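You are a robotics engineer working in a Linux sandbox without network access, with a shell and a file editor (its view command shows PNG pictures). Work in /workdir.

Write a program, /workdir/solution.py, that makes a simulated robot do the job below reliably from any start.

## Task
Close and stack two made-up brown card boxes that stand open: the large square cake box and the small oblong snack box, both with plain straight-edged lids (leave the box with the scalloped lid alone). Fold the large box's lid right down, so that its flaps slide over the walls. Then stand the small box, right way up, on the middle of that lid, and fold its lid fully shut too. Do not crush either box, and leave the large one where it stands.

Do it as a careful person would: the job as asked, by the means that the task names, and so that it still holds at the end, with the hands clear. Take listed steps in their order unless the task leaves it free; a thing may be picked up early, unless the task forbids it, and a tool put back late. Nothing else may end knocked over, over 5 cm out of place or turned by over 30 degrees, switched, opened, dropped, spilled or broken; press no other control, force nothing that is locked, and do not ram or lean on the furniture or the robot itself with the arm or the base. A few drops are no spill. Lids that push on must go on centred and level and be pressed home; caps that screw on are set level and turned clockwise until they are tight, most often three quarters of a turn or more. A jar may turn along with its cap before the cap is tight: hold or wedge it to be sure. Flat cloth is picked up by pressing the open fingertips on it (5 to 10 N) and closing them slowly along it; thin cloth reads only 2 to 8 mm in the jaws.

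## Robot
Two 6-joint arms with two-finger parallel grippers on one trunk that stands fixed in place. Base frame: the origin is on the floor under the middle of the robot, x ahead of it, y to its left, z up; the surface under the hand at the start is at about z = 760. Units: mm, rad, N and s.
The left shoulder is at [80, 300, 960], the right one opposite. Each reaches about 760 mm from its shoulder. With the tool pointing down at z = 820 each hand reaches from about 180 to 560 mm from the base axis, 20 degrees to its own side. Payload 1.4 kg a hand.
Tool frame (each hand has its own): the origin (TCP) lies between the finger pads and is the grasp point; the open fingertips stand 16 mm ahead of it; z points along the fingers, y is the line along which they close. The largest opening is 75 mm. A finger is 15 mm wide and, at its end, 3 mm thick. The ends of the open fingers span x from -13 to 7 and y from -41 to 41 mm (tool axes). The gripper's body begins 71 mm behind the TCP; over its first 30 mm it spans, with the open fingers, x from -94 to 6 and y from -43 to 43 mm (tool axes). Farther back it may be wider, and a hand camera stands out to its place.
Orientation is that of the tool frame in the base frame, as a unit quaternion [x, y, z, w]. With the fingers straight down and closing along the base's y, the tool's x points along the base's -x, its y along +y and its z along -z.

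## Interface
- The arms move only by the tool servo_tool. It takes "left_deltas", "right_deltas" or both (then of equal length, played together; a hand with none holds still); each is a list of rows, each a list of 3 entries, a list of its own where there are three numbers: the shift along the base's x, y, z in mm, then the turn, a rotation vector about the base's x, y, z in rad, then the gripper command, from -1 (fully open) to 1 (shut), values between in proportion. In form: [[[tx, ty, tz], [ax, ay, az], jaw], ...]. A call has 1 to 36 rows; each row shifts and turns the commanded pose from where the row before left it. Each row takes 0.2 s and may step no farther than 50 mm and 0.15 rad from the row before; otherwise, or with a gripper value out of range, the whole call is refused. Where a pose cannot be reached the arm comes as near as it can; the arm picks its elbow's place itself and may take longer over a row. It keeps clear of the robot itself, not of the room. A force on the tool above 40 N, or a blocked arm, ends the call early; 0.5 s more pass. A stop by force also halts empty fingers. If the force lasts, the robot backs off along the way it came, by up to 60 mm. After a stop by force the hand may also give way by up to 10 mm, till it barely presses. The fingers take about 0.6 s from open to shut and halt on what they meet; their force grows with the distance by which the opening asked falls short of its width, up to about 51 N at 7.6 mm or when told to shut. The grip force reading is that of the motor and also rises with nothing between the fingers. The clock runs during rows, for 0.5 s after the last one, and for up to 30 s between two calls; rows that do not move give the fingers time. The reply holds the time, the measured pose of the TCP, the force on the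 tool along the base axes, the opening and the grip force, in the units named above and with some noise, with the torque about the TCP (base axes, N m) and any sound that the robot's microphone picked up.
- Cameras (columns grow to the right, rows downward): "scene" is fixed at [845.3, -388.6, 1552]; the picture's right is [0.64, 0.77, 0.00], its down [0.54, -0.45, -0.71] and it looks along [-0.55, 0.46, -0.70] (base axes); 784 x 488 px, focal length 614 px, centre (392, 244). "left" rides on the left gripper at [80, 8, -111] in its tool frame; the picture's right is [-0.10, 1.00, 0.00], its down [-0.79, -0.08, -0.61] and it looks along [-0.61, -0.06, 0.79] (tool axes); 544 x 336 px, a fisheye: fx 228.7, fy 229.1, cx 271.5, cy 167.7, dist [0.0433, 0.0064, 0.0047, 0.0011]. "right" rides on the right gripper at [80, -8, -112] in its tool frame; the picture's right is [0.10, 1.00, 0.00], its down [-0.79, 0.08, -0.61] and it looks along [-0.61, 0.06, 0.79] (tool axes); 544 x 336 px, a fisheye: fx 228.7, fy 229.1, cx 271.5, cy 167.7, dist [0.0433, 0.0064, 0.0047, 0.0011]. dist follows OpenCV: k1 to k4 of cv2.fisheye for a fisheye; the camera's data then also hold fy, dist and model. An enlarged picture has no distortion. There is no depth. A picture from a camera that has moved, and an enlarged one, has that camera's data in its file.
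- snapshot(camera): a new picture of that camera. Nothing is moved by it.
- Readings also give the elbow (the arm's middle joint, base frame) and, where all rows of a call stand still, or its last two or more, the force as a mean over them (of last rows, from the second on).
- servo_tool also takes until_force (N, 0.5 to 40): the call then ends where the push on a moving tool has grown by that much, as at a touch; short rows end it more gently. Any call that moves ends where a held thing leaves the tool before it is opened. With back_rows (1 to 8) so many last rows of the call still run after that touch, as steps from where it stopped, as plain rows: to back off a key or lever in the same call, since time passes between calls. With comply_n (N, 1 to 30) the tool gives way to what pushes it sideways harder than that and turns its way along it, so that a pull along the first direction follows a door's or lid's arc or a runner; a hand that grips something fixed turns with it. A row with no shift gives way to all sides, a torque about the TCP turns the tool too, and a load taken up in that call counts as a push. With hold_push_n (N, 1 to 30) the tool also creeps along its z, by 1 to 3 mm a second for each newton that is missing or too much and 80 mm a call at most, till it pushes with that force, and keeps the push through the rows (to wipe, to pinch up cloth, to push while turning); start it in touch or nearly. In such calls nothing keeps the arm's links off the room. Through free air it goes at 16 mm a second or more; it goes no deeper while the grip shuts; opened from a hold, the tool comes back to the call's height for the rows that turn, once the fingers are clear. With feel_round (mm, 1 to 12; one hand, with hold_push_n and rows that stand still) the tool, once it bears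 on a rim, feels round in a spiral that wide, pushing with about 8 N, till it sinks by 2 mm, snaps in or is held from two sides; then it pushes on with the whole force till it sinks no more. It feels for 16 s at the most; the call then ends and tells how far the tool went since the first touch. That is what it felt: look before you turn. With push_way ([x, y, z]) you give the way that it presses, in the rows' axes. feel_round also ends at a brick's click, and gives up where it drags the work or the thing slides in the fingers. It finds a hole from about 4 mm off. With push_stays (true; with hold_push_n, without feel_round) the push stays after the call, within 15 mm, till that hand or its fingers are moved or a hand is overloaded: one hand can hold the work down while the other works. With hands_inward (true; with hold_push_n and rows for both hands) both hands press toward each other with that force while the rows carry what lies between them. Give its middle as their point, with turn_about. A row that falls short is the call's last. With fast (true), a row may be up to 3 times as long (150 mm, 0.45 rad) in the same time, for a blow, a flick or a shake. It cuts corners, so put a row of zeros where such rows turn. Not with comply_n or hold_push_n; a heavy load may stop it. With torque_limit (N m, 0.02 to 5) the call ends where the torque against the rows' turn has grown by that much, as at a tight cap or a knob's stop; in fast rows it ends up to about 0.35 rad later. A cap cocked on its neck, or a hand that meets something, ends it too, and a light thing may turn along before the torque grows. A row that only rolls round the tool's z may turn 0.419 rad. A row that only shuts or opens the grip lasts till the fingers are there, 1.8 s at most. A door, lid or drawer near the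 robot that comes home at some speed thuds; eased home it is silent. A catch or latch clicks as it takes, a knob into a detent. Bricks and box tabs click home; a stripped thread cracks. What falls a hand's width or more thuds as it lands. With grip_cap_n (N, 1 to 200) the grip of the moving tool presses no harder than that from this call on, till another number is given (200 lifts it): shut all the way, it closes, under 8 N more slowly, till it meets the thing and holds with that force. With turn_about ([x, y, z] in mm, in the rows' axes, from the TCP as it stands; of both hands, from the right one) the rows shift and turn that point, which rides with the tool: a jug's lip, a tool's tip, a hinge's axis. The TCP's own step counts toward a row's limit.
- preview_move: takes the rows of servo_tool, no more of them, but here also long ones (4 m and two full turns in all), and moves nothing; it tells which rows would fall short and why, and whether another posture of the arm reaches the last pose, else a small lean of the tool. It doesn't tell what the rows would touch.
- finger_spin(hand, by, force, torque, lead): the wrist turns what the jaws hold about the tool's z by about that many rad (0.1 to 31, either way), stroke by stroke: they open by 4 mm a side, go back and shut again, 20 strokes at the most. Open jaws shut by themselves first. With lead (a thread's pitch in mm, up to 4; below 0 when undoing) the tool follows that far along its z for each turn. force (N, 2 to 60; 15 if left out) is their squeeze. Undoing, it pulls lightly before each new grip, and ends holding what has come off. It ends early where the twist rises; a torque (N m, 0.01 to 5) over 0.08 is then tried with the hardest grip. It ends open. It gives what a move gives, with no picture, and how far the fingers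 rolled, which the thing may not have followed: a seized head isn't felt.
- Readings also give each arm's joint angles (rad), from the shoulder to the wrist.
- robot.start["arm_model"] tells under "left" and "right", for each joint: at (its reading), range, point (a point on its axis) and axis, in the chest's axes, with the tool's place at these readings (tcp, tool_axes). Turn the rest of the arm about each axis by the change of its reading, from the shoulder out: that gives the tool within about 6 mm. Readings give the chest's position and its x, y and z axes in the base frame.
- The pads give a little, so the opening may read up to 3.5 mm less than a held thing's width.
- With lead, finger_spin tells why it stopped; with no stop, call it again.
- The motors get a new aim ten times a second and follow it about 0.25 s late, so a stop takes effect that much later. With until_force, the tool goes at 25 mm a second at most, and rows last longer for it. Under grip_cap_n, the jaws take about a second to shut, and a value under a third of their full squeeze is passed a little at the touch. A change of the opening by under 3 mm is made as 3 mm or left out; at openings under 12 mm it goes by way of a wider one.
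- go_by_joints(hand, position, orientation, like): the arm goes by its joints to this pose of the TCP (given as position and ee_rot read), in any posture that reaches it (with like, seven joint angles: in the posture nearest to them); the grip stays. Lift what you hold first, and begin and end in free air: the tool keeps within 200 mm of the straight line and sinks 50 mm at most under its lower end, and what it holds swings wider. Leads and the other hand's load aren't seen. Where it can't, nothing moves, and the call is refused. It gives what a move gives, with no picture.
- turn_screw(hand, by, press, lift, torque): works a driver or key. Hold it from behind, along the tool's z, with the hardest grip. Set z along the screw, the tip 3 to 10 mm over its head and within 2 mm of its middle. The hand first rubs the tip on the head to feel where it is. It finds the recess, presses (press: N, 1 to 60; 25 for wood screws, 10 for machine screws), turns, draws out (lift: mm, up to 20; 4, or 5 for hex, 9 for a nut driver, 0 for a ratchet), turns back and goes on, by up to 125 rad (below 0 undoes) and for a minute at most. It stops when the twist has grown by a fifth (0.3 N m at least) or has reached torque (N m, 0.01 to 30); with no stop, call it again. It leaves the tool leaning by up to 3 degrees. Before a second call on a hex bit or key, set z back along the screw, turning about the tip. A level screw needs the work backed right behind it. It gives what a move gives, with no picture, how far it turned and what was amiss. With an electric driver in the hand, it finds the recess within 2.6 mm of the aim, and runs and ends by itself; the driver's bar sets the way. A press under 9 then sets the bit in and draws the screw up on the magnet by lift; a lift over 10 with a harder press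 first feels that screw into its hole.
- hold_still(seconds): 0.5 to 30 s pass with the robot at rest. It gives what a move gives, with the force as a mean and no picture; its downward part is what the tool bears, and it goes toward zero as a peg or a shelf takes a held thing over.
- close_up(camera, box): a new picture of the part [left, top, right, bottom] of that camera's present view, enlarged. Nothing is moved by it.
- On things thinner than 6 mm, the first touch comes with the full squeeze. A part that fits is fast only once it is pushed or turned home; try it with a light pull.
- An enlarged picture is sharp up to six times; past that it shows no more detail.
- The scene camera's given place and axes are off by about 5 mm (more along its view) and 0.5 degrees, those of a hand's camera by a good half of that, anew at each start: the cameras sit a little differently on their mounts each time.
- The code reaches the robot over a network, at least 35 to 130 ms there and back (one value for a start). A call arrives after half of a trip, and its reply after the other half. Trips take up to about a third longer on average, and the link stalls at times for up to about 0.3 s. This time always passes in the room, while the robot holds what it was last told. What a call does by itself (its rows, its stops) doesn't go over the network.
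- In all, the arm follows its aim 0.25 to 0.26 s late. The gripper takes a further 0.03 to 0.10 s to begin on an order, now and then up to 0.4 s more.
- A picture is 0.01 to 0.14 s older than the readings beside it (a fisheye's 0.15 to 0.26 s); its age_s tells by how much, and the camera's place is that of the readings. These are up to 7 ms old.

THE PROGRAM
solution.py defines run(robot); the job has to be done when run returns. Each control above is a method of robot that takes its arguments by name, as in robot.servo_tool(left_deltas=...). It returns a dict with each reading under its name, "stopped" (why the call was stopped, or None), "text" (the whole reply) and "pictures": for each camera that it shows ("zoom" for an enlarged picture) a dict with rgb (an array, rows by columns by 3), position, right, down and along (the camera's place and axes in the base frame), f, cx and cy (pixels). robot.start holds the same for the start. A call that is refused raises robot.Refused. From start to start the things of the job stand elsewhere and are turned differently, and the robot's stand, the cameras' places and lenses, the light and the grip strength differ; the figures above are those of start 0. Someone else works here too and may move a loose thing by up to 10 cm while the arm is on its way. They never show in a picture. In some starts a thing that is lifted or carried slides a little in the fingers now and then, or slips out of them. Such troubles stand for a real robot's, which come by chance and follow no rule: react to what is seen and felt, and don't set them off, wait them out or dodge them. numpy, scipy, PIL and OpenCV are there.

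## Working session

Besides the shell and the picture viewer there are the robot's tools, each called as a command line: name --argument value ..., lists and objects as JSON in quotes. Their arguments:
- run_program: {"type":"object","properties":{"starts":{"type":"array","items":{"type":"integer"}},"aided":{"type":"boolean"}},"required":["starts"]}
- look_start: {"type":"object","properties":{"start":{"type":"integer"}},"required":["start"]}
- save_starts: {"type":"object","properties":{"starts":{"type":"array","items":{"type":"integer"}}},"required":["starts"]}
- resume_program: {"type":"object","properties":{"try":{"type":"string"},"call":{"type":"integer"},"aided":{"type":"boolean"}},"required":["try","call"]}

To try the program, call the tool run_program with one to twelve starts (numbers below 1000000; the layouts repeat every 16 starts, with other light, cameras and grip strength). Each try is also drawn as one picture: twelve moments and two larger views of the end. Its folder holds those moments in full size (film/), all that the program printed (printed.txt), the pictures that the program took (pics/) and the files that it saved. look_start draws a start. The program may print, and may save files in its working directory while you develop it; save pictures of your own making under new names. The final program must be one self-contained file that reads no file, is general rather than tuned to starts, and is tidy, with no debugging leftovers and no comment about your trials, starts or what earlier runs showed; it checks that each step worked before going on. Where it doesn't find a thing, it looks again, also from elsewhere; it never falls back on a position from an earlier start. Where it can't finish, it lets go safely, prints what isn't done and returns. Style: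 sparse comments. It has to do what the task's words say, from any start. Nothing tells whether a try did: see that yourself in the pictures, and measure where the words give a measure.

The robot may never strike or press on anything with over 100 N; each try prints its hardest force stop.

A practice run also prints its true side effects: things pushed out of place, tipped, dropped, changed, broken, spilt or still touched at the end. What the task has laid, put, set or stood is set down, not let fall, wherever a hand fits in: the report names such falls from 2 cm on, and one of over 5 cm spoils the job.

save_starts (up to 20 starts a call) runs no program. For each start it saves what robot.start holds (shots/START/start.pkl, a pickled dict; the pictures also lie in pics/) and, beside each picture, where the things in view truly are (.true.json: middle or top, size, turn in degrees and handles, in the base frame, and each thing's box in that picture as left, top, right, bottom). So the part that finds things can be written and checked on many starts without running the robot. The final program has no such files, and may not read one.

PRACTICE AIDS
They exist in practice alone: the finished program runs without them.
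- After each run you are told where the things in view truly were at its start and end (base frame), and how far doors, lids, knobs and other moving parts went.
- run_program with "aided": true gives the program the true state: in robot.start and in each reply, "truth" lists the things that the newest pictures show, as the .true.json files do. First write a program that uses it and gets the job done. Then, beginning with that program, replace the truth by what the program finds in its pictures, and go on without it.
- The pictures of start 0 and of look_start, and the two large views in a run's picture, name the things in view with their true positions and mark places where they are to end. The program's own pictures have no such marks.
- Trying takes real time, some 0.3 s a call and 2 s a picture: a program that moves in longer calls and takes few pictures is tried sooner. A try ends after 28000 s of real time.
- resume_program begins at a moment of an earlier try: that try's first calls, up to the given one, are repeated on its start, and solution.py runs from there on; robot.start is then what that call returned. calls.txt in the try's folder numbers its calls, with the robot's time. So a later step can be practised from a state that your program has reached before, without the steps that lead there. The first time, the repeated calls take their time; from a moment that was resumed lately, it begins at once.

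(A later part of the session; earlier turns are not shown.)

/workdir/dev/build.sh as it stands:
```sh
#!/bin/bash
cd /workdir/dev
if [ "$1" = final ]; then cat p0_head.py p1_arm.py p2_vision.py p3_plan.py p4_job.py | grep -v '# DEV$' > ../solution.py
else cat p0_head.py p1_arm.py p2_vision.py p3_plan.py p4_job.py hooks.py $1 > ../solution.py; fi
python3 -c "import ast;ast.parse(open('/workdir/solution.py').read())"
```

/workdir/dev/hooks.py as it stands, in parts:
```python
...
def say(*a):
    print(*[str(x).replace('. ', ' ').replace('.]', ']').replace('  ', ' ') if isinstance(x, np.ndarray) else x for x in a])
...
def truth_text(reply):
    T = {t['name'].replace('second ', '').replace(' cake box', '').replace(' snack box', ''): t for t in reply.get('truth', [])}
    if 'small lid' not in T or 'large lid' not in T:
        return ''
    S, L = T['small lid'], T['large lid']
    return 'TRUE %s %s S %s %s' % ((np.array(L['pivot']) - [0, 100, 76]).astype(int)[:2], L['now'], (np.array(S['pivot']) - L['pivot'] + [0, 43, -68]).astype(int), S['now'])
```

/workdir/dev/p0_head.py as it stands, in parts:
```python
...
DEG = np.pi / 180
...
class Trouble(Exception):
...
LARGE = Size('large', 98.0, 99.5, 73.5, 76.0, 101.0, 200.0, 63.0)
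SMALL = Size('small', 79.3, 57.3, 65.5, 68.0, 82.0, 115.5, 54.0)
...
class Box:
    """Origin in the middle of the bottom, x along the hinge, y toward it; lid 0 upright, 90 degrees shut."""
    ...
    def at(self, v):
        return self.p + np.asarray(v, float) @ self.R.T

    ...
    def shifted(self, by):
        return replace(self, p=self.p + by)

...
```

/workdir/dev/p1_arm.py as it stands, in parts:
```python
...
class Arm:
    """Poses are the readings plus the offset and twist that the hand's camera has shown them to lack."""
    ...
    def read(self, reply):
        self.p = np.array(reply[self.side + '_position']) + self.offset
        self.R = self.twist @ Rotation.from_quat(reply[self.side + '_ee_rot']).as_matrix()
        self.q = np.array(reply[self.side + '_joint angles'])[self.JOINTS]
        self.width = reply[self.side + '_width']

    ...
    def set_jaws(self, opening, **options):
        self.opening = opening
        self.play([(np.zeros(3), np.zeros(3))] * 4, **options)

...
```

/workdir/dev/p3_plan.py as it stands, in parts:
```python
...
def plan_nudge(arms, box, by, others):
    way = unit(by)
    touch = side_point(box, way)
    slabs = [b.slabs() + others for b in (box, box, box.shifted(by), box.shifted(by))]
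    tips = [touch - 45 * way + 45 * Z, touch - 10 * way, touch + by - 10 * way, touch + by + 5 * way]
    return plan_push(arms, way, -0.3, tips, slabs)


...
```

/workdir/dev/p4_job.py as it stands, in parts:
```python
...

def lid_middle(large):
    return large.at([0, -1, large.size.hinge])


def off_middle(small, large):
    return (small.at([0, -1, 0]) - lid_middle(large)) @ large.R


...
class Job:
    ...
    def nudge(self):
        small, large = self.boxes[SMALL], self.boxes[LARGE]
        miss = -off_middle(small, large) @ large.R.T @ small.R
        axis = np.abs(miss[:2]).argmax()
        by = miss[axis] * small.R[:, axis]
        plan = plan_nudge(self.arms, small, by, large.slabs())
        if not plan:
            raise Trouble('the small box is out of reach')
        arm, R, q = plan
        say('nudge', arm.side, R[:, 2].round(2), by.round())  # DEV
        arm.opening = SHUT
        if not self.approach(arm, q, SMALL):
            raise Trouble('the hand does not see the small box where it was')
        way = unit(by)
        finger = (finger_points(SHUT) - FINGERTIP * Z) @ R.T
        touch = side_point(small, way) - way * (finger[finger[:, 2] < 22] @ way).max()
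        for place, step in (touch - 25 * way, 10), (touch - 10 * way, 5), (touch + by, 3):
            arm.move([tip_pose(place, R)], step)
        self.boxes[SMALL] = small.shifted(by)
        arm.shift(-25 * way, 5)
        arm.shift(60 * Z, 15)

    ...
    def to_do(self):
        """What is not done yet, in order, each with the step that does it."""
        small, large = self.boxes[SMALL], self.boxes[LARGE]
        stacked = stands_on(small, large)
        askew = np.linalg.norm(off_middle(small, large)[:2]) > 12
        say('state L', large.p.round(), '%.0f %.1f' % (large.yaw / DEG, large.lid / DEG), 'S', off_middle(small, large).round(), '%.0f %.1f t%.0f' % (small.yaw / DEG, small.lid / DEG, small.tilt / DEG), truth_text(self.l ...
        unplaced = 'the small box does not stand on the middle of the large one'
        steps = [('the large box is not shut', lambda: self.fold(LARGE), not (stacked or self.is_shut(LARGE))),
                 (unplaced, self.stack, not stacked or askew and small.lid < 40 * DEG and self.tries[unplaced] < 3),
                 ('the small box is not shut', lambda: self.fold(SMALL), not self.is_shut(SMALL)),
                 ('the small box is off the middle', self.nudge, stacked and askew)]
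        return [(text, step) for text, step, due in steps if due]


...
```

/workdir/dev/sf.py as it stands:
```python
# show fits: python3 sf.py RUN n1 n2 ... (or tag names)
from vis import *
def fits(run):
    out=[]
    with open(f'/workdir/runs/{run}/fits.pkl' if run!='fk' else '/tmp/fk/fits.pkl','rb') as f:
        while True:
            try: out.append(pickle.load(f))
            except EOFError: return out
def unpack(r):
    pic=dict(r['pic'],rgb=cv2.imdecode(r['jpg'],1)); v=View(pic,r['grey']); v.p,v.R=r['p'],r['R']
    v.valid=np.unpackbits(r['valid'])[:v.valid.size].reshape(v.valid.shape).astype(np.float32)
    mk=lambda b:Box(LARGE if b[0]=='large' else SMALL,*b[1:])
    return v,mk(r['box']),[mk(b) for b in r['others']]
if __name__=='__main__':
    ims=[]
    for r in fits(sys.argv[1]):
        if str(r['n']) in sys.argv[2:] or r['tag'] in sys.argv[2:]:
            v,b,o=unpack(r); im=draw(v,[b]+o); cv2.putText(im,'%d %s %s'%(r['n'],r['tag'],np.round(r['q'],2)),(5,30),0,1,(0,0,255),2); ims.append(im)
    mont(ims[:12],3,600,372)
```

```bash
cd /workdir/dev && python3 - <<'EOF'
p=open('p4_job.py').read()
p=p.replace("return large.at([0, -1, large.size.hinge])","return large.at([0, -2, large.size.hinge])").replace("return (small.at([0, -1, 0]) - lid_middle(large)) @ large.R","return (small.p - lid_middle(large)) @ large.R")
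p=p.replace("[:2]) > 12\n","[:2]) > OFF_MIDDLE\n").replace("\ndef lid_middle(large):","\nOFF_MIDDLE = 12.0\n\n\ndef lid_middle(large):")
open('p4_job.py','w').write(p)
EOF
echo "OFF_MIDDLE = 5" > x_nudge.py; ./build.sh x_nudge.py; tail -3 ../runs/016_start59/calls.txt; grep -n "" ../runs/016_start59/calls.txt | sed -n 30,56p | cut -c1-110
```

```text
82 142.5 s hold_still
83 142.6 s snapshot
84 143.2 s close_up
30:30 60.9 s servo_tool
31:31 62.0 s hold_still
32:32 62.1 s snapshot
33:33 63.5 s hold_still
34:34 63.6 s snapshot
35:35 65.3 s servo_tool
36:36 66.4 s hold_still
37:37 66.5 s snapshot
38:38 68.0 s servo_tool
39:39 69.5 s servo_tool
40:40 70.9 s servo_tool
41:41 72.5 s servo_tool
42:42 73.6 s hold_still
43:43 73.7 s snapshot
44:44 76.2 s servo_tool
45:45 77.6 s servo_tool
46:46 78.7 s hold_still
47:47 78.8 s snapshot
48:48 84.5 s servo_tool
49:49 85.6 s hold_still
50:50 85.7 s snapshot
51:51 86.9 s hold_still
52:52 87.0 s snapshot
53:53 88.9 s servo_tool
54:54 90.0 s hold_still
55:55 90.1 s snapshot
56:56 91.8 s servo_tool
```

resume_program --try "016_start59" --call 84 --aided true

```text
start 59: the program ran to its end; ended at 563 s after 148 calls; force stops 0; side effects: none; picture: runs/017_start59/film.png
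truly, at the start (base frame, mm): second large cake box lid middle [417.0, -106.0, 920.0], turned to 34.4 degrees (shut 90.0, open -30.0); small snack box middle [400.0, 90.0, 760.0], turned 0.0 degrees; top of the cake box stack top [417.0, -104.0, 920.0], turned 0.0 degrees; second small snack box lid middle [400.0, 134.0, 884.0], turned to 14.0 degrees (shut 90.0, open -30.0); second large cake box front wall middle [419.0, -249.0, 799.0], turned to 89.3 degrees (shut 0.0, open 90.0); second large cake box left front flap middle [324.0, -213.0, 799.0], turned to 89.7 degrees (shut 0.0, open 90.0); second large cake box front skirt middle [416.0, -187.0, 986.0], turned to 89.3 degrees (shut 0.0, open 90.0); second large cake box right front flap middle [515.0, -213.0, 802.0], turned to 89.7 degrees (shut 0.0, open 90.0); second small snack box back wall middle [400.0, 147.0, 794.0], turned to 89.3 degrees (shut 0.0, open 90.0); second large cake box left skirt middle [317.0, -132.0, 901.0], turned to 89.3 degrees (shut 0.0, open 90.0); second large cake box left wall middle [322.0, -150.0, 797.0], turned to 89.3 degrees (shut 0.0, open 90.0); second large cake box right lid flap middle [515.0, -178.0, 976.0], turned to 89.3 degrees (shut 0.0, open 90.0); large cake box middle [420.0, -150.0, 762.0], turned 0.0 degrees; second small snack box left skirt middle [318.0, 107.0, 878.0], turned to 89.3 degrees (shut 0.0, open 90.0); second small snack box right skirt middle [482.0, 107.0, 878.0], turned to 89.3 degrees (shut 0.0, open 90.0); second large cake box right skirt middle [518.0, -132.0, 905.0], turned to 89.3 degrees (shut 0.0, open 90.0)
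truly, at the end (base frame, mm): second large cake box lid middle [421.0, -153.0, 837.0], turned to 89.8 degrees (shut 90.0, open -30.0); second small snack box lid middle [421.0, -164.0, 904.0], turned to 90.1 degrees (shut 90.0, open -30.0); second small snack box left lid flap middle [341.0, -206.0, 877.0], turned to 89.3 degrees (shut 0.0, open 90.0); second large cake box left lid flap middle [322.0, -237.0, 804.0], turned to 89.3 degrees (shut 0.0, open 90.0); second small snack box left front flap middle [344.0, -192.0, 871.0], turned to 89.6 degrees (shut 0.0, open 90.0); second small snack box front skirt middle [422.0, -221.0, 875.0], turned to 89.3 degrees (shut 0.0, open 90.0); second small snack box front wall middle [422.0, -218.0, 869.0], turned to 89.3 degrees (shut 0.0, open 90.0); second large cake box front skirt middle [421.0, -252.0, 803.0], turned to 89.3 degrees (shut 0.0, open 90.0); second small snack box left skirt middle [339.0, -163.0, 877.0], turned to 89.3 degrees (shut 0.0, open 90.0); second large cake box front wall middle [421.0, -249.0, 797.0], turned to 89.6 degrees (shut 0.0, open 90.0); second small snack box left wall middle [343.0, -162.0, 871.0], turned to 89.4 degrees (shut 0.0, open 90.0); second small snack box left back flap middle [344.0, -130.0, 870.0], turned to 89.6 degrees (shut 0.0, open 90.0); second small snack box right lid flap middle [502.0, -205.0, 877.0], turned to 89.3 degrees (shut 0.0, open 90.0); sixth folded box blank right back flap middle [504.0, 561.0, 772.0], turned to -0.3 degrees (shut 0.0, open 90.0); second large cake box left skirt middle [320.0, -152.0, 805.0], turned to 89.3 degrees (shut 0.0, open 90.0); seventh folded box blank right back flap middle [506.0, 583.0, 776.0], turned to -0.1 degrees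 (shut 0.0, open 90.0)
truly, parts that move: second large cake box lid turns from 90 (shut) to -30 (open) degrees: 34.4 at the start, 34.4 to 89.8 on the way, 89.8 at the end; second small snack box lid turns from 90 (shut) to -30 (open) degrees: 14 at the start, 14 to 90.1 on the way, 90.1 at the end; second large cake box front wall turns from 0 (shut) to 90 (open) degrees: 89.3 at the start, 89.3 to 89.6 on the way, 89.6 at the end; second large cake box left front flap turns from 0 (shut) to 90 (open) degrees: 89.7 at the start, 89.7 to 89.7 on the way, 89.7 at the end; second large cake box front skirt turns from 0 (shut) to 90 (open) degrees: 89.3 at the start, 89.3 to 89.3 on the way, 89.3 at the end; second large cake box right front flap turns from 0 (shut) to 90 (open) degrees: 89.7 at the start, 89.7 to 89.7 on the way, 89.7 at the end; second small snack box back wall turns from 0 (shut) to 90 (open) degrees: 89.3 at the start, 89.3 to 90.7 on the way, 90.7 at the end; second large cake box left skirt turns from 0 (shut) to 90 (open) degrees: 89.3 at the start, 89.3 to 89.3 on the way, 89.3 at the end
  locate: nothing
  locate: nothing
  locate: nothing
  locate: nothing
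  locate: nothing
  locate: nothing
  locate: nothing
  locate: nothing
  locate: nothing
  locate: nothing
Trouble: the large box was not found.
  locate: nothing
  locate: nothing
  locate: nothing
  locate: nothing
  locate: nothing
  locate: nothing
  locate: nothing
  locate: nothing
  locate: nothing
  locate: nothing
Trouble: the large box was not found.
  locate: nothing
  locate: nothing
  locate: nothing
  locate: nothing
  locate: nothing
  locate: nothing
  locate: nothing
  locate: nothing
  locate: nothing
  locate: nothing
Trouble: the large box was not found.
  locate: nothing
  locate: nothing
  locate: nothing
  locate: nothing
  locate: nothing
  locate: nothing
  locate: nothing
  locate: nothing
  locate: nothing
  locate: nothing
Trouble: the large box was not found.
  locate: nothing
  locate: nothing
  locate: nothing
  locate: nothing
  locate: nothing
  locate: nothing
  locate: nothing
  locate: nothing
  locate: nothing
  locate: nothing
Trouble: the large box was not found.
  locate: nothing
  locate: nothing
  locate: nothing
  locate: nothing
  locate: nothing
  locate: nothing
  locate: nothing
  locate: nothing
  locate: nothing
  locate: nothing
Trouble: the large box was not found.
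  locate: nothing
  locate: nothing
  locate: nothing
  locate: nothing
  locate: nothing
  locate: nothing
  locate: nothing
  locate: nothing
  locate: nothing
  locate: nothing
Trouble: the large box was not found.
  locate: nothing
  locate: nothing
  locate: nothing
  locate: nothing
  locate: nothing
  locate: nothing
  locate: nothing
  locate: nothing
  locate: nothing
  locate: nothing
Trouble: the large box was not found.
Not done: the boxes were not found.
```

```bash
cd /workdir/dev && cat > x_nudge.py <<'EOF'
OFF_MIDDLE = 5
_init = Job.__init__
def _seeded(self, robot):
    _init(self, robot)
    self.boxes = {LARGE: Box(LARGE, np.array([425., -152, 761]), np.eye(3), 90 * DEG), SMALL: Box(SMALL, np.array([427., -160, 837]), np.eye(3), 90 * DEG)}
Job.__init__ = _seeded
Job.spread_arms = lambda self: [setattr(a, 'opening', 2) for a in self.arms]
EOF
./build.sh x_nudge.py
```

```text
(no output)
```

resume_program --try "016_start59" --call 84 --aided true

```text
start 59: the program ran to its end; ended at 218 s after 49 calls; force stops 0; side effects: none; picture: runs/018_start59/film.png
truly, at the start (base frame, mm): second large cake box lid middle [417.0, -106.0, 920.0], turned to 34.4 degrees (shut 90.0, open -30.0); small snack box middle [400.0, 90.0, 760.0], turned 0.0 degrees; top of the cake box stack top [417.0, -104.0, 920.0], turned 0.0 degrees; second small snack box lid middle [400.0, 134.0, 884.0], turned to 14.0 degrees (shut 90.0, open -30.0); second large cake box front wall middle [419.0, -249.0, 799.0], turned to 89.3 degrees (shut 0.0, open 90.0); second large cake box left front flap middle [324.0, -213.0, 799.0], turned to 89.7 degrees (shut 0.0, open 90.0); second large cake box front skirt middle [416.0, -187.0,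 986.0], turned to 89.3 degrees (shut 0.0, open 90.0); second large cake box right front flap middle [515.0, -213.0, 802.0], turned to 89.7 degrees (shut 0.0, open 90.0); second small snack box back wall middle [400.0, 147.0, 794.0], turned to 89.3 degrees (shut 0.0, open 90.0); second large cake box left skirt middle [317.0, -132.0, 901.0], turned to 89.3 degrees (shut 0.0, open 90.0); second large cake box left wall middle [322.0, -150.0, 797.0], turned to 89.3 degrees (shut 0.0, open 90.0); second large cake box right lid flap middle [515.0, -178.0, 976.0], turned to 89.3 degrees (shut 0.0, open 90.0); large cake box middle [420.0, -150.0, 762.0], turned 0.0 degrees; second small snack box left skirt middle [318.0, 107.0, 878.0], turned to 89.3 degrees (shut 0.0, open 90.0); second small snack box right skirt middle [482.0, 107.0, 878.0], turned to 89.3 degrees (shut 0.0, open 90.0); second large cake box right skirt middle [518.0, -132.0, 905.0], turned to 89.3 degrees (shut 0.0, open 90.0)
truly, at the end (base frame, mm): second large cake box lid middle [421.0, -153.0, 837.0], turned to 89.7 degrees (shut 90.0, open -30.0); second small snack box lid middle [421.0, -160.0, 905.0], turned to 90.0 degrees (shut 90.0, open -30.0); second small snack box left lid flap middle [341.0, -203.0, 877.0], turned to 89.3 degrees (shut 0.0, open 90.0); second large cake box left lid flap middle [322.0, -237.0, 804.0], turned to 89.3 degrees (shut 0.0, open 90.0); second small snack box left front flap middle [344.0, -188.0, 871.0], turned to 89.6 degrees (shut 0.0, open 90.0); second small snack box front skirt middle [422.0, -217.0, 875.0], turned to 89.3 degrees (shut 0.0, open 90.0); second small snack box front wall middle [422.0, -214.0, 869.0], turned to 89.3 degrees (shut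 0.0, open 90.0); second large cake box front skirt middle [421.0, -252.0, 803.0], turned to 89.3 degrees (shut 0.0, open 90.0); second large cake box front wall middle [421.0, -249.0, 797.0], turned to 89.5 degrees (shut 0.0, open 90.0); second small snack box left skirt middle [339.0, -160.0, 877.0], turned to 89.3 degrees (shut 0.0, open 90.0); second small snack box left wall middle [342.0, -158.0, 871.0], turned to 89.4 degrees (shut 0.0, open 90.0); second small snack box right lid flap middle [502.0, -201.0, 877.0], turned to 89.3 degrees (shut 0.0, open 90.0); second large cake box left skirt middle [320.0, -152.0, 805.0], turned to 89.3 degrees (shut 0.0, open 90.0); sixth folded box blank right back flap middle [504.0, 561.0, 772.0], turned to -0.3 degrees (shut 0.0, open 90.0); second large cake box left wall middle [323.0, -151.0, 799.0], turned to 89.5 degrees (shut 0.0, open 90.0); seventh folded box blank right back flap middle [506.0, 583.0, 776.0], turned to -0.1 degrees (shut 0.0, open 90.0)
truly, parts that move: second large cake box lid turns from 90 (shut) to -30 (open) degrees: 34.4 at the start, 34.4 to 89.8 on the way, 89.7 at the end; second small snack box lid turns from 90 (shut) to -30 (open) degrees: 14 at the start, 14 to 90.1 on the way, 90 at the end; second large cake box front wall turns from 0 (shut) to 90 (open) degrees: 89.3 at the start, 89.3 to 89.6 on the way, 89.5 at the end; second large cake box left front flap turns from 0 (shut) to 90 (open) degrees: 89.7 at the start, 89.7 to 89.7 on the way, 89.7 at the end; second large cake box front skirt turns from 0 (shut) to 90 (open) degrees: 89.3 at the start, 89.3 to 89.3 on the way, 89.3 at the end; second large cake box right front flap turns from 0 (shut) to 90 (open) degrees: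 89.7 at the start, 89.7 to 89.7 on the way, 89.7 at the end; second small snack box back wall turns from 0 (shut) to 90 (open) degrees: 89.3 at the start, 89.3 to 89.3 on the way, 89.3 at the end; second large cake box left skirt turns from 0 (shut) to 90 (open) degrees: 89.3 at the start, 89.3 to 89.3 on the way, 89.3 at the end
state L [ 424 -153 761] 0 90.5 S [ 1 -9 0] 1 91.0 t0 TRUE [ 420 -154] 89.8 S [ 1 -9 -1] 90.1
nudge right [ 0.38 0.66 -0.64] [-0 9 0]
  bias [1 7 4] [-5.2 -1.6 -1.3]
state L [ 424 -153 761] 0 90.7 S [ 1 -10  0] 0 91.0 t0 TRUE [ 420 -154] 89.7 S [ 1 -9 -1] 90.1
nudge right [ 0.38 0.66 -0.64] [-0 10 0]
  bias [-1 8 4] [-5.6 -1.6 -2 ]
state L [ 424 -153 761] 0 90.6 S [ 1 -9 0] 1 91.0 t0 TRUE [ 420 -154] 89.7 S [ 1 -9 -1] 90.1
nudge right [ 0.38 0.66 -0.64] [-0 9 0]
  #21 sight small good=False 0.64 o0.39 sh777
  #22 sight small good=True 0.70 o0.60 sh849
  bias [ 3 -2 2] [-0.4 -0.6 0.7]
state L [ 424 -153 761] 0 90.7 S [ 1 -4 0] 1 91.0 t0 TRUE [ 420 -154] 89.7 S [ 0 -5  0] 90.0
```

```bash
cd /workdir/dev && python3 sf.py 018_start59 sight
```

```text
(no output)
```

View /workdir/v.png

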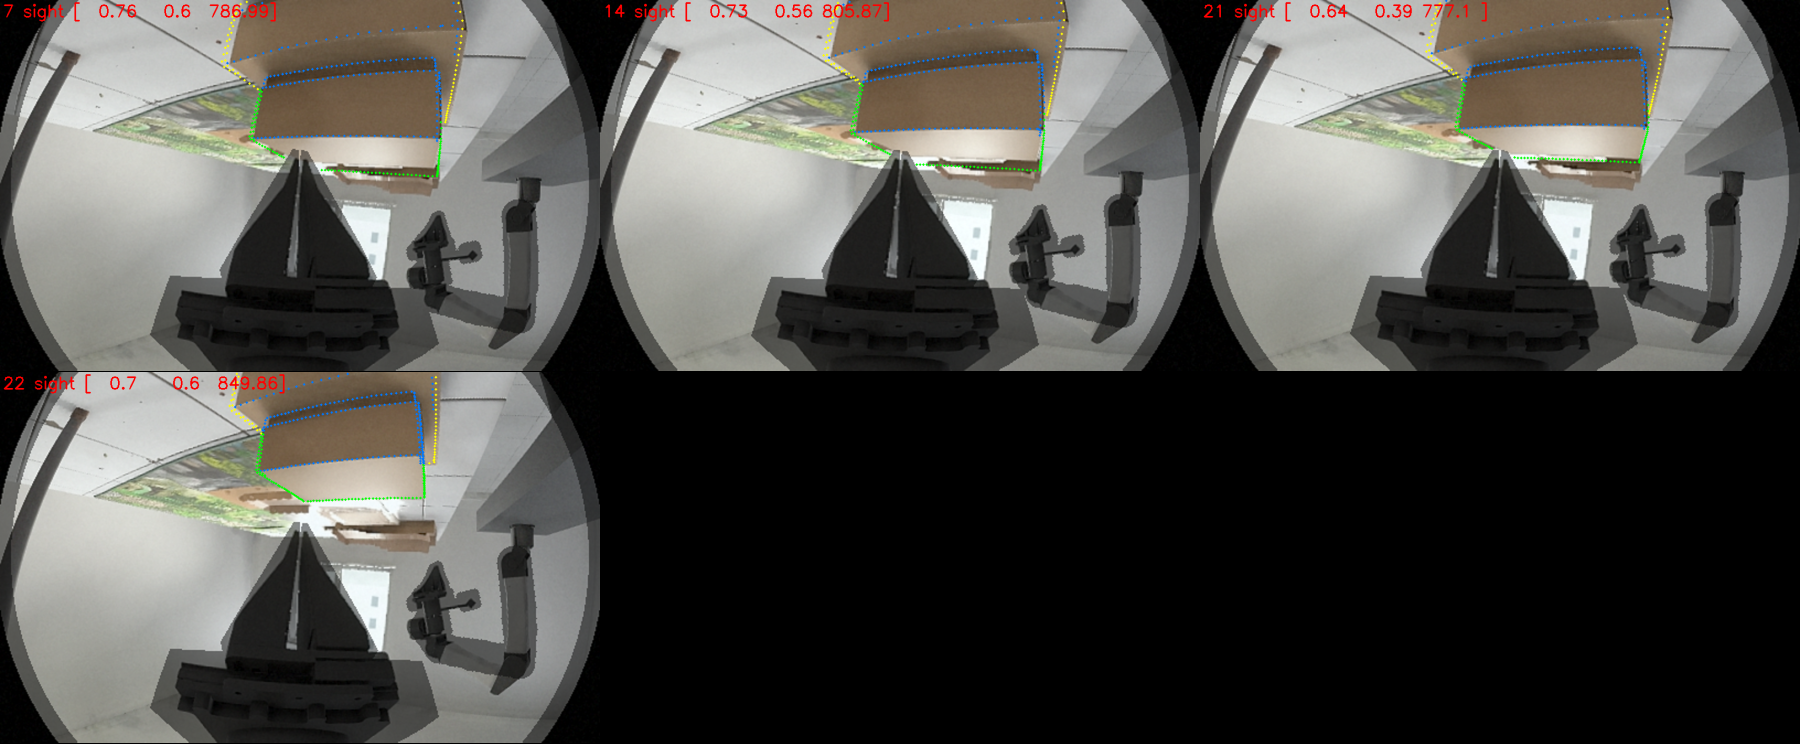

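```bash
cd /workdir/dev && sed -i 's/tips = \[touch - 45 \* way + 45 \* Z,/tips = [touch - 55 * way + 85 * Z,/' p3_plan.py && sed -i 's/(touch + by, 3):/(touch + by + 2 * way, 3):/' p4_job.py && cat > x_slip.py <<'EOF'
_init = Job.__init__
def _seeded(self, robot):
    _init(self, robot)
    self.boxes = {LARGE: Box(LARGE, np.array([425., -152, 761]), np.eye(3), 90 * DEG), SMALL: Box(SMALL, np.array([405., 90, 761]), np.eye(3), 14 * DEG)}
Job.__init__ = _seeded
Job.spread_arms = lambda self: [setattr(a, 'opening', 2) for a in self.arms]
_sj = Arm.set_jaws
_c = [0]
def _weak(self, opening, **o):
    if o and not _c[0]:
        _c[0] = 1
        o = dict(grip_cap_n=1)
    _sj(self, opening, **o)
Arm.set_jaws = _weak
_w = Job.watch
def _watch(self, arm):
    r = _w(self, arm)
    b = self.boxes[SMALL]
    say('  watch', r, ((arm.p - b.p) @ b.R).round(), 't%.0f' % (b.tilt / DEG), arm.width, truth_text(self.last))
    return r
Job.watch = _watch
EOF
./build.sh x_slip.py; sed -n 18,30p ../runs/016_start59/calls.txt | tr '\n' ';'
```

```text
18 32.3 s servo_tool;19 33.7 s servo_tool;20 35.1 s servo_tool;21 36.7 s servo_tool;22 38.1 s servo_tool;23 39.6 s servo_tool;24 41.0 s servo_tool;25 42.4 s servo_tool;26 49.3 s servo_tool;27 50.4 s hold_still;28 50.5 s snapshot;29 50.8 s close_up;30 60.9 s servo_tool;
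```

resume_program --try "016_start59" --call 26 --aided true

```text
start 59: the program ran to its end; ended at 141 s after 57 calls; force stops 0; side effects: none; picture: runs/019_start59/film.png
truly, at the start (base frame, mm): second large cake box lid middle [417.0, -106.0, 920.0], turned to 34.4 degrees (shut 90.0, open -30.0); small snack box middle [400.0, 90.0, 760.0], turned 0.0 degrees; top of the cake box stack top [417.0, -104.0, 920.0], turned 0.0 degrees; second small snack box lid middle [400.0, 134.0, 884.0], turned to 14.0 degrees (shut 90.0, open -30.0); second large cake box front wall middle [419.0, -249.0, 799.0], turned to 89.3 degrees (shut 0.0, open 90.0); second large cake box left front flap middle [324.0, -213.0, 799.0], turned to 89.7 degrees (shut 0.0, open 90.0); second large cake box front skirt middle [416.0, -187.0, 986.0], turned to 89.3 degrees (shut 0.0, open 90.0); second large cake box right front flap middle [515.0, -213.0, 802.0], turned to 89.7 degrees (shut 0.0, open 90.0); second small snack box back wall middle [400.0, 147.0, 794.0], turned to 89.3 degrees (shut 0.0, open 90.0); second large cake box left skirt middle [317.0, -132.0, 901.0], turned to 89.3 degrees (shut 0.0, open 90.0); second large cake box left wall middle [322.0, -150.0, 797.0], turned to 89.3 degrees (shut 0.0, open 90.0); second large cake box right lid flap middle [515.0, -178.0, 976.0], turned to 89.3 degrees (shut 0.0, open 90.0); large cake box middle [420.0, -150.0, 762.0], turned 0.0 degrees; second small snack box left skirt middle [318.0, 107.0, 878.0], turned to 89.3 degrees (shut 0.0, open 90.0); second small snack box right skirt middle [482.0, 107.0, 878.0], turned to 89.3 degrees (shut 0.0, open 90.0); second large cake box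 right skirt middle [518.0, -132.0, 905.0], turned to 89.3 degrees (shut 0.0, open 90.0)
truly, at the end (base frame, mm): second large cake box lid middle [420.0, -153.0, 837.0], turned to 89.8 degrees (shut 90.0, open -30.0); small snack box middle [425.0, -160.0, 838.0], turned 0.0 degrees; second small snack box lid middle [425.0, -164.0, 904.0], turned to 90.1 degrees (shut 90.0, open -30.0); second small snack box left lid flap middle [345.0, -207.0, 877.0], turned to 89.3 degrees (shut 0.0, open 90.0); second large cake box left lid flap middle [322.0, -237.0, 804.0], turned to 89.3 degrees (shut 0.0, open 90.0); second small snack box left front flap middle [348.0, -192.0, 871.0], turned to 89.6 degrees (shut 0.0, open 90.0); second small snack box front skirt middle [426.0, -221.0, 875.0], turned to 89.3 degrees (shut 0.0, open 90.0); second small snack box front wall middle [426.0, -218.0, 869.0], turned to 89.3 degrees (shut 0.0, open 90.0); second large cake box front skirt middle [420.0, -252.0, 803.0], turned to 89.3 degrees (shut 0.0, open 90.0); second small snack box left skirt middle [343.0, -164.0, 877.0], turned to 89.3 degrees (shut 0.0, open 90.0); second large cake box front wall middle [420.0, -249.0, 797.0], turned to 89.6 degrees (shut 0.0, open 90.0); second small snack box left wall middle [346.0, -162.0, 871.0], turned to 89.4 degrees (shut 0.0, open 90.0); second small snack box left back flap middle [347.0, -130.0, 870.0], turned to 89.6 degrees (shut 0.0, open 90.0); second small snack box right lid flap middle [506.0, -205.0, 877.0], turned to 89.3 degrees (shut 0.0, open 90.0); sixth folded box blank right back flap middle [504.0, 561.0, 772.0], turned to -0.3 degrees (shut 0.0, open 90.0); second large cake box left skirt middle [320.0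, -152.0, 805.0], turned to 89.3 degrees (shut 0.0, open 90.0)
truly, parts that move: second large cake box lid turns from 90 (shut) to -30 (open) degrees: 34.4 at the start, 34.4 to 89.8 on the way, 89.8 at the end; second small snack box lid turns from 90 (shut) to -30 (open) degrees: 14 at the start, 14 to 90.1 on the way, 90.1 at the end; second large cake box front wall turns from 0 (shut) to 90 (open) degrees: 89.3 at the start, 89.3 to 89.6 on the way, 89.6 at the end; second large cake box left front flap turns from 0 (shut) to 90 (open) degrees: 89.7 at the start, 89.7 to 89.7 on the way, 89.7 at the end; second large cake box front skirt turns from 0 (shut) to 90 (open) degrees: 89.3 at the start, 89.3 to 89.3 on the way, 89.3 at the end; second large cake box right front flap turns from 0 (shut) to 90 (open) degrees: 89.7 at the start, 89.7 to 89.7 on the way, 89.7 at the end; second small snack box back wall turns from 0 (shut) to 90 (open) degrees: 89.3 at the start, 89.3 to 90.7 on the way, 90.7 at the end; second large cake box left skirt turns from 0 (shut) to 90 (open) degrees: 89.3 at the start, 89.3 to 89.3 on the way, 89.3 at the end
state L [ 424 -153 761] -0 91.0 S [-18 242 -76] -0 13.6 t0 TRUE [ 420 -153] 89.8 S [-20 243 -79] 14.0
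stack right 0 28 45 14 yaw -0
  bias [-2 -5 -5] [-0.6 -0.4 0.2]
  bias [-1 -4 -5] [-0.6 0.1 0.4]
  watch True [ 7 -61 38] t0 21.8 TRUE [ 420 -153] 89.8 S [-20 243 -79] 14.0
  grip at [ 7 -61 38]
  watch True [ 7 -58 40] t1 0.7 TRUE [ 420 -153] 89.8 S [-24 236 -78] 15.5
  watch True [ 7 -58 40] t0 0.7 TRUE [ 420 -153] 89.8 S [-62  36  38] 15.5
  bias [-3 2 -2] [-1  0.7 0.2]
  at [-62 40 41] TRUE [ 420 -153] 89.8 S [-62  36  38] 15.5
  watch True [ 7 -58 40] t1 0.7 TRUE [ 420 -153] 89.8 S [-33  12  21] 15.5
  at [-31 18 21] TRUE [ 420 -153] 89.8 S [-33  12  21] 15.5
  at [ 0 5 -1] tilt 0.2
state L [ 424 -153 761] 0 90.5 S [ 2 -1 0] 1 15.4 t0 TRUE [ 420 -153] 89.7 S [ 1 -2  0] 14.8
fold small left [ 0.32 -0.56 -0.77]
  bias [ 2 4 -6] [ 0.7 0.3 -0.5]
  tip over lid 4 5
state L [ 424 -153 761] -0 90.6 S [ 5 -10  0] 1 91.0 t0 TRUE [ 420 -154] 89.8 S [ 5 -9 -1] 90.1
```

```bash
cd /workdir/dev && python3 - <<'EOF'
s=open('x_slip.py').read()
a=s.index('_sj = '); b=s.index('_w = ')
s=s[:a]+'''_b = Job.bring
_c = [0]
FRAC = 0.0
def _bring(self, arm, places, step):
    if len(places) == 2 and step == 14 and not _c[0]:
        _c[0] = 1
        _b(self, arm, [places[0], places[0].shifted(FRAC * (places[1].p - places[0].p) + 0.01)], step)
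        arm.set_jaws(8)
        arm.set_jaws(0)
        raise Trouble('emulated slip')
    _b(self, arm, places, step)
Job.bring = _bring
'''+s[b:]
open('x_slip.py','w').write(s)
EOF
./build.sh x_slip.py
```

```text
(no output)
```

resume_program --try "016_start59" --call 26 --aided true

```text
start 59: the program ran to its end; ended at 194 s after 88 calls; force stops 0; side effects: none; picture: runs/020_start59/film.png
truly, at the start (base frame, mm): second large cake box lid middle [417.0, -106.0, 920.0], turned to 34.4 degrees (shut 90.0, open -30.0); small snack box middle [400.0, 90.0, 760.0], turned 0.0 degrees; top of the cake box stack top [417.0, -104.0, 920.0], turned 0.0 degrees; second small snack box lid middle [400.0, 134.0, 884.0], turned to 14.0 degrees (shut 90.0, open -30.0); second large cake box front wall middle [419.0, -249.0, 799.0], turned to 89.3 degrees (shut 0.0, open 90.0); second large cake box left front flap middle [324.0, -213.0, 799.0], turned to 89.7 degrees (shut 0.0, open 90.0); second large cake box front skirt middle [416.0, -187.0, 986.0], turned to 89.3 degrees (shut 0.0, open 90.0); second large cake box right front flap middle [515.0, -213.0, 802.0], turned to 89.7 degrees (shut 0.0, open 90.0); second small snack box back wall middle [400.0, 147.0, 794.0], turned to 89.3 degrees (shut 0.0, open 90.0); second large cake box left skirt middle [317.0, -132.0, 901.0], turned to 89.3 degrees (shut 0.0, open 90.0); second large cake box left wall middle [322.0, -150.0, 797.0], turned to 89.3 degrees (shut 0.0, open 90.0); second large cake box right lid flap middle [515.0, -178.0, 976.0], turned to 89.3 degrees (shut 0.0, open 90.0); large cake box middle [420.0, -150.0, 762.0], turned 0.0 degrees; second small snack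 box left skirt middle [318.0, 107.0, 878.0], turned to 89.3 degrees (shut 0.0, open 90.0); second small snack box right skirt middle [482.0, 107.0, 878.0], turned to 89.3 degrees (shut 0.0, open 90.0); second large cake box right skirt middle [518.0, -132.0, 905.0], turned to 89.3 degrees (shut 0.0, open 90.0)
truly, at the end (base frame, mm): second large cake box lid middle [422.0, -152.0, 837.0], turned to 89.8 degrees (shut 90.0, open -30.0); small snack box middle [419.0, -159.0, 838.0], turned 1.0 degrees; second small snack box lid middle [419.0, -162.0, 904.0], turned to 90.1 degrees (shut 90.0, open -30.0); second small snack box left lid flap middle [340.0, -205.0, 877.0], turned to 89.3 degrees (shut 0.0, open 90.0); second large cake box left lid flap middle [324.0, -237.0, 804.0], turned to 89.3 degrees (shut 0.0, open 90.0); second small snack box left front flap middle [343.0, -191.0, 871.0], turned to 89.6 degrees (shut 0.0, open 90.0); second small snack box front skirt middle [420.0, -219.0, 875.0], turned to 89.3 degrees (shut 0.0, open 90.0); second small snack box front wall middle [420.0, -216.0, 869.0], turned to 89.3 degrees (shut 0.0, open 90.0); second large cake box front skirt middle [423.0, -252.0, 803.0], turned to 89.3 degrees (shut 0.0, open 90.0); second small snack box left skirt middle [337.0, -163.0, 877.0], turned to 89.3 degrees (shut 0.0, open 90.0); second large cake box front wall middle [423.0, -249.0, 797.0], turned to 89.6 degrees (shut 0.0, open 90.0); second small snack box left wall middle [341.0, -161.0, 871.0], turned to 89.4 degrees (shut 0.0, open 90.0); second small snack box right lid flap middle [500.0, -203.0, 877.0], turned to 89.3 degrees (shut 0.0, open 90.0); second small snack box left back flap middle [342.0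, -129.0, 870.0], turned to 89.6 degrees (shut 0.0, open 90.0); sixth folded box blank right back flap middle [504.0, 561.0, 772.0], turned to -0.3 degrees (shut 0.0, open 90.0); second large cake box left skirt middle [322.0, -152.0, 805.0], turned to 89.3 degrees (shut 0.0, open 90.0)
truly, parts that move: second large cake box lid turns from 90 (shut) to -30 (open) degrees: 34.4 at the start, 34.4 to 89.8 on the way, 89.8 at the end; second small snack box lid turns from 90 (shut) to -30 (open) degrees: 14 at the start, 14 to 90.1 on the way, 90.1 at the end; second large cake box front wall turns from 0 (shut) to 90 (open) degrees: 89.3 at the start, 89.3 to 89.6 on the way, 89.6 at the end; second large cake box left front flap turns from 0 (shut) to 90 (open) degrees: 89.7 at the start, 89.7 to 89.7 on the way, 89.7 at the end; second large cake box front skirt turns from 0 (shut) to 90 (open) degrees: 89.3 at the start, 89.3 to 89.3 on the way, 89.3 at the end; second large cake box right front flap turns from 0 (shut) to 90 (open) degrees: 89.7 at the start, 89.7 to 89.7 on the way, 89.7 at the end; second small snack box back wall turns from 0 (shut) to 90 (open) degrees: 89.3 at the start, 89.3 to 90.7 on the way, 90.7 at the end; second large cake box left skirt turns from 0 (shut) to 90 (open) degrees: 89.3 at the start, 89.3 to 89.3 on the way, 89.3 at the end
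state L [ 423 -153 761] 0 91.0 S [-18 242 -76] -0 13.6 t0 
stack right 0 28 45 14 yaw 0
  bias [-2 -5 -5] [-0.6 -0.4 0.2]
  bias [-1 -4 -5] [-0.6 0.1 0.3]
  watch True [ 7 -59 40] t0 21.8 TRUE [ 420 -153] 89.8 S [-20 243 -79] 14.0
  grip at [ 7 -59 40]
  watch True [ 7 -58 40] t1 0.0 TRUE [ 420 -153] 89.8 S [-23 238 -77] 15.2
  #11 watch small good=False 0.35 o0.44 sh467
  watch False [ 8 -56 45] t0 0.7 TRUE [ 420 -153] 89.8 S [ -4 244 -79] 16.9
Trouble: emulated slip.
state L [ 424 -153 761] -0 91.0 S [ -4 245 -76] -3 16.3 t0 TRUE [ 420 -153] 89.8 S [ -3 246 -79] 16.8
stack right 0 28 45 14 yaw -0
  bias [-1 -5 -5] [-0.5 -0.2 0 ]
  bias [-1 -5 -5] [-0.5 0.1 0.3]
  watch True [ 6 -58 38] t0 21.5 TRUE [ 420 -153] 89.8 S [ -3 246 -79] 16.3
  grip at [ 6 -58 38]
  watch True [ 6 -58 39] t2 0.0 TRUE [ 420 -153] 89.8 S [ -5 244 -75] 16.2
  watch True [ 5 -58 39] t1 0.0 TRUE [ 420 -153] 89.8 S [-63  36  37] 16.5
  bias [-2 3 -1] [-1.3 1.3 -0.1]
  at [-61 41 40] TRUE [ 420 -153] 89.8 S [-63  36  37] 16.5
  watch True [ 5 -58 39] t0 0.0 TRUE [ 420 -153] 89.8 S [-34  10  21] 16.5
  at [-30 16 23] TRUE [ 420 -153] 89.8 S [-34  10  21] 16.5
  at [-3 5 -0] tilt 0.5
state L [ 426 -152 761] 0 90.5 S [-2 -3 0] 1 14.7 t0 TRUE [ 422 -153] 89.7 S [-5 -4  0] 14.0
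fold small left [ 0.32 -0.56 -0.77]
  bias [ 2 3 -6] [ 0.7 0.2 -0.1]
!! 180.2 thud None
  tip over lid 4 6
state L [ 426 -152 761] 0 90.6 S [-2 -8 0] 2 91.0 t0 TRUE [ 422 -153] 89.8 S [-3 -9 -1] 90.1
```

```bash
cd /workdir/dev && sed -i 's/^FRAC = 0.0/FRAC = 0.55/' x_slip.py && ./build.sh x_slip.py
```

```text
(no output)
```

resume_program --try "016_start59" --call 26 --aided true

```text
start 59: the program ran to its end; ended at 204 s after 90 calls; force stops 0; side effects: none; picture: runs/021_start59/film.png
truly, at the start (base frame, mm): second large cake box lid middle [417.0, -106.0, 920.0], turned to 34.4 degrees (shut 90.0, open -30.0); small snack box middle [400.0, 90.0, 760.0], turned 0.0 degrees; top of the cake box stack top [417.0, -104.0, 920.0], turned 0.0 degrees; second small snack box lid middle [400.0, 134.0, 884.0], turned to 14.0 degrees (shut 90.0, open -30.0); second large cake box front wall middle [419.0, -249.0, 799.0], turned to 89.3 degrees (shut 0.0, open 90.0); second large cake box left front flap middle [324.0, -213.0, 799.0], turned to 89.7 degrees (shut 0.0, open 90.0); second large cake box front skirt middle [416.0, -187.0, 986.0], turned to 89.3 degrees (shut 0.0, open 90.0); second large cake box right front flap middle [515.0, -213.0, 802.0], turned to 89.7 degrees (shut 0.0, open 90.0); second small snack box back wall middle [400.0, 147.0, 794.0], turned to 89.3 degrees (shut 0.0, open 90.0); second large cake box left skirt middle [317.0, -132.0, 901.0], turned to 89.3 degrees (shut 0.0, open 90.0); second large cake box left wall middle [322.0, -150.0, 797.0], turned to 89.3 degrees (shut 0.0, open 90.0); second large cake box right lid flap middle [515.0, -178.0, 976.0], turned to 89.3 degrees (shut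 0.0, open 90.0); large cake box middle [420.0, -150.0, 762.0], turned 0.0 degrees; second small snack box left skirt middle [318.0, 107.0, 878.0], turned to 89.3 degrees (shut 0.0, open 90.0); second small snack box right skirt middle [482.0, 107.0, 878.0], turned to 89.3 degrees (shut 0.0, open 90.0); second large cake box right skirt middle [518.0, -132.0, 905.0], turned to 89.3 degrees (shut 0.0, open 90.0)
truly, at the end (base frame, mm): second large cake box lid middle [424.0, -153.0, 837.0], turned to 89.8 degrees (shut 90.0, open -30.0); small snack box middle [417.0, -155.0, 838.0], turned 1.0 degrees; second small snack box lid middle [417.0, -158.0, 904.0], turned to 90.1 degrees (shut 90.0, open -30.0); second small snack box left lid flap middle [338.0, -202.0, 877.0], turned to 89.3 degrees (shut 0.0, open 90.0); second large cake box left lid flap middle [326.0, -238.0, 804.0], turned to 89.3 degrees (shut 0.0, open 90.0); second small snack box left front flap middle [341.0, -188.0, 871.0], turned to 89.6 degrees (shut 0.0, open 90.0); second small snack box front skirt middle [419.0, -215.0, 875.0], turned to 89.3 degrees (shut 0.0, open 90.0); second small snack box front wall middle [419.0, -212.0, 869.0], turned to 89.3 degrees (shut 0.0, open 90.0); second large cake box front skirt middle [425.0, -253.0, 803.0], turned to 89.3 degrees (shut 0.0, open 90.0); second small snack box left skirt middle [335.0, -159.0, 877.0], turned to 89.3 degrees (shut 0.0, open 90.0); second large cake box front wall middle [425.0, -250.0, 797.0], turned to 89.6 degrees (shut 0.0, open 90.0); second small snack box left wall middle [339.0, -158.0, 871.0], turned to 89.4 degrees (shut 0.0, open 90.0); second small snack box left back flap middle [339.0, -126.0, 870.0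], turned to 89.6 degrees (shut 0.0, open 90.0); second small snack box right lid flap middle [499.0, -198.0, 877.0], turned to 89.3 degrees (shut 0.0, open 90.0); sixth folded box blank right back flap middle [504.0, 561.0, 772.0], turned to -0.3 degrees (shut 0.0, open 90.0); second large cake box left skirt middle [324.0, -153.0, 805.0], turned to 89.3 degrees (shut 0.0, open 90.0)
truly, parts that move: second large cake box lid turns from 90 (shut) to -30 (open) degrees: 34.4 at the start, 34.4 to 89.8 on the way, 89.8 at the end; second small snack box lid turns from 90 (shut) to -30 (open) degrees: 14 at the start, 11.5 to 90.1 on the way, 90.1 at the end; second large cake box front wall turns from 0 (shut) to 90 (open) degrees: 89.3 at the start, 89.3 to 89.6 on the way, 89.6 at the end; second large cake box left front flap turns from 0 (shut) to 90 (open) degrees: 89.7 at the start, 89.7 to 89.7 on the way, 89.7 at the end; second large cake box front skirt turns from 0 (shut) to 90 (open) degrees: 89.3 at the start, 89.3 to 89.3 on the way, 89.3 at the end; second large cake box right front flap turns from 0 (shut) to 90 (open) degrees: 89.7 at the start, 89.7 to 89.7 on the way, 89.7 at the end; second small snack box back wall turns from 0 (shut) to 90 (open) degrees: 89.3 at the start, 89.3 to 90.7 on the way, 90.7 at the end; second large cake box left skirt turns from 0 (shut) to 90 (open) degrees: 89.3 at the start, 89.3 to 89.3 on the way, 89.3 at the end
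state L [ 423 -153 761] 0 91.0 S [-18 242 -76] -0 13.6 t0 
stack right 0 28 45 14 yaw 0
  bias [-1 -5 -5] [-0.5 -0.3 0.1]
  bias [-1 -4 -5] [-0.6 0.2 0.3]
  watch True [ 7 -60 39] t0 21.8 TRUE [ 420 -153] 89.8 S [-20 243 -79] 14.0
  grip at [ 7 -60 39]
  watch True [ 8 -57 41] t2 0.0 TRUE [ 420 -153] 89.8 S [-24 237 -77] 15.8
  watch True [ 9 -58 68] t2 0.0 TRUE [ 420 -154] 89.7 S [-46 133   4] 11.5
Trouble: emulated slip.
state L [ 423 -154 761] 0 91.0 S [-10 245 -76] -1 14.8 t0 TRUE [ 420 -154] 89.7 S [-11 245 -79] 15.0
stack right 0 28 45 14 yaw 0
  bias [-2 -5 -5] [-0.5 -0.3 -0 ]
  bias [-2 -4 -5] [-0.5 0.1 0.3]
  watch True [ 5 -55 40] t1 21.8 TRUE [ 420 -154] 89.7 S [-11 245 -79] 15.0
  grip at [ 5 -55 40]
  watch True [ 6 -57 39] t1 0.0 TRUE [ 420 -154] 89.7 S [-14 243 -77] 15.3
  watch True [ 6 -58 40] t0 0.0 TRUE [ 420 -154] 89.7 S [-60  36  36] 16.2
  bias [-2 3 -1] [-0.9 1.1 -0 ]
  at [-59 41 39] TRUE [ 420 -154] 89.7 S [-60  36  36] 16.2
  watch True [ 5 -58 40] t0 0.0 TRUE [ 420 -154] 89.7 S [-34  10  22] 16.2
  at [-31 16 24] TRUE [ 420 -154] 89.7 S [-34  10  22] 16.2
  at [1 7 3] tilt 0.3
state L [ 428 -153 761] 0 90.6 S [-7 1 0] 1 14.8 t0 TRUE [ 424 -154] 89.7 S [-10   0   0] 14.0
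fold small left [ 0.32 -0.56 -0.77]
  bias [ 2 3 -6] [ 0.6 0.2 -0.2]
!! 190.2 thud None
  tip over lid 3 6
state L [ 428 -153 761] 0 90.7 S [-7 -3 0] 1 91.0 t0 TRUE [ 424 -154] 89.8 S [-8 -4  0] 90.1
```

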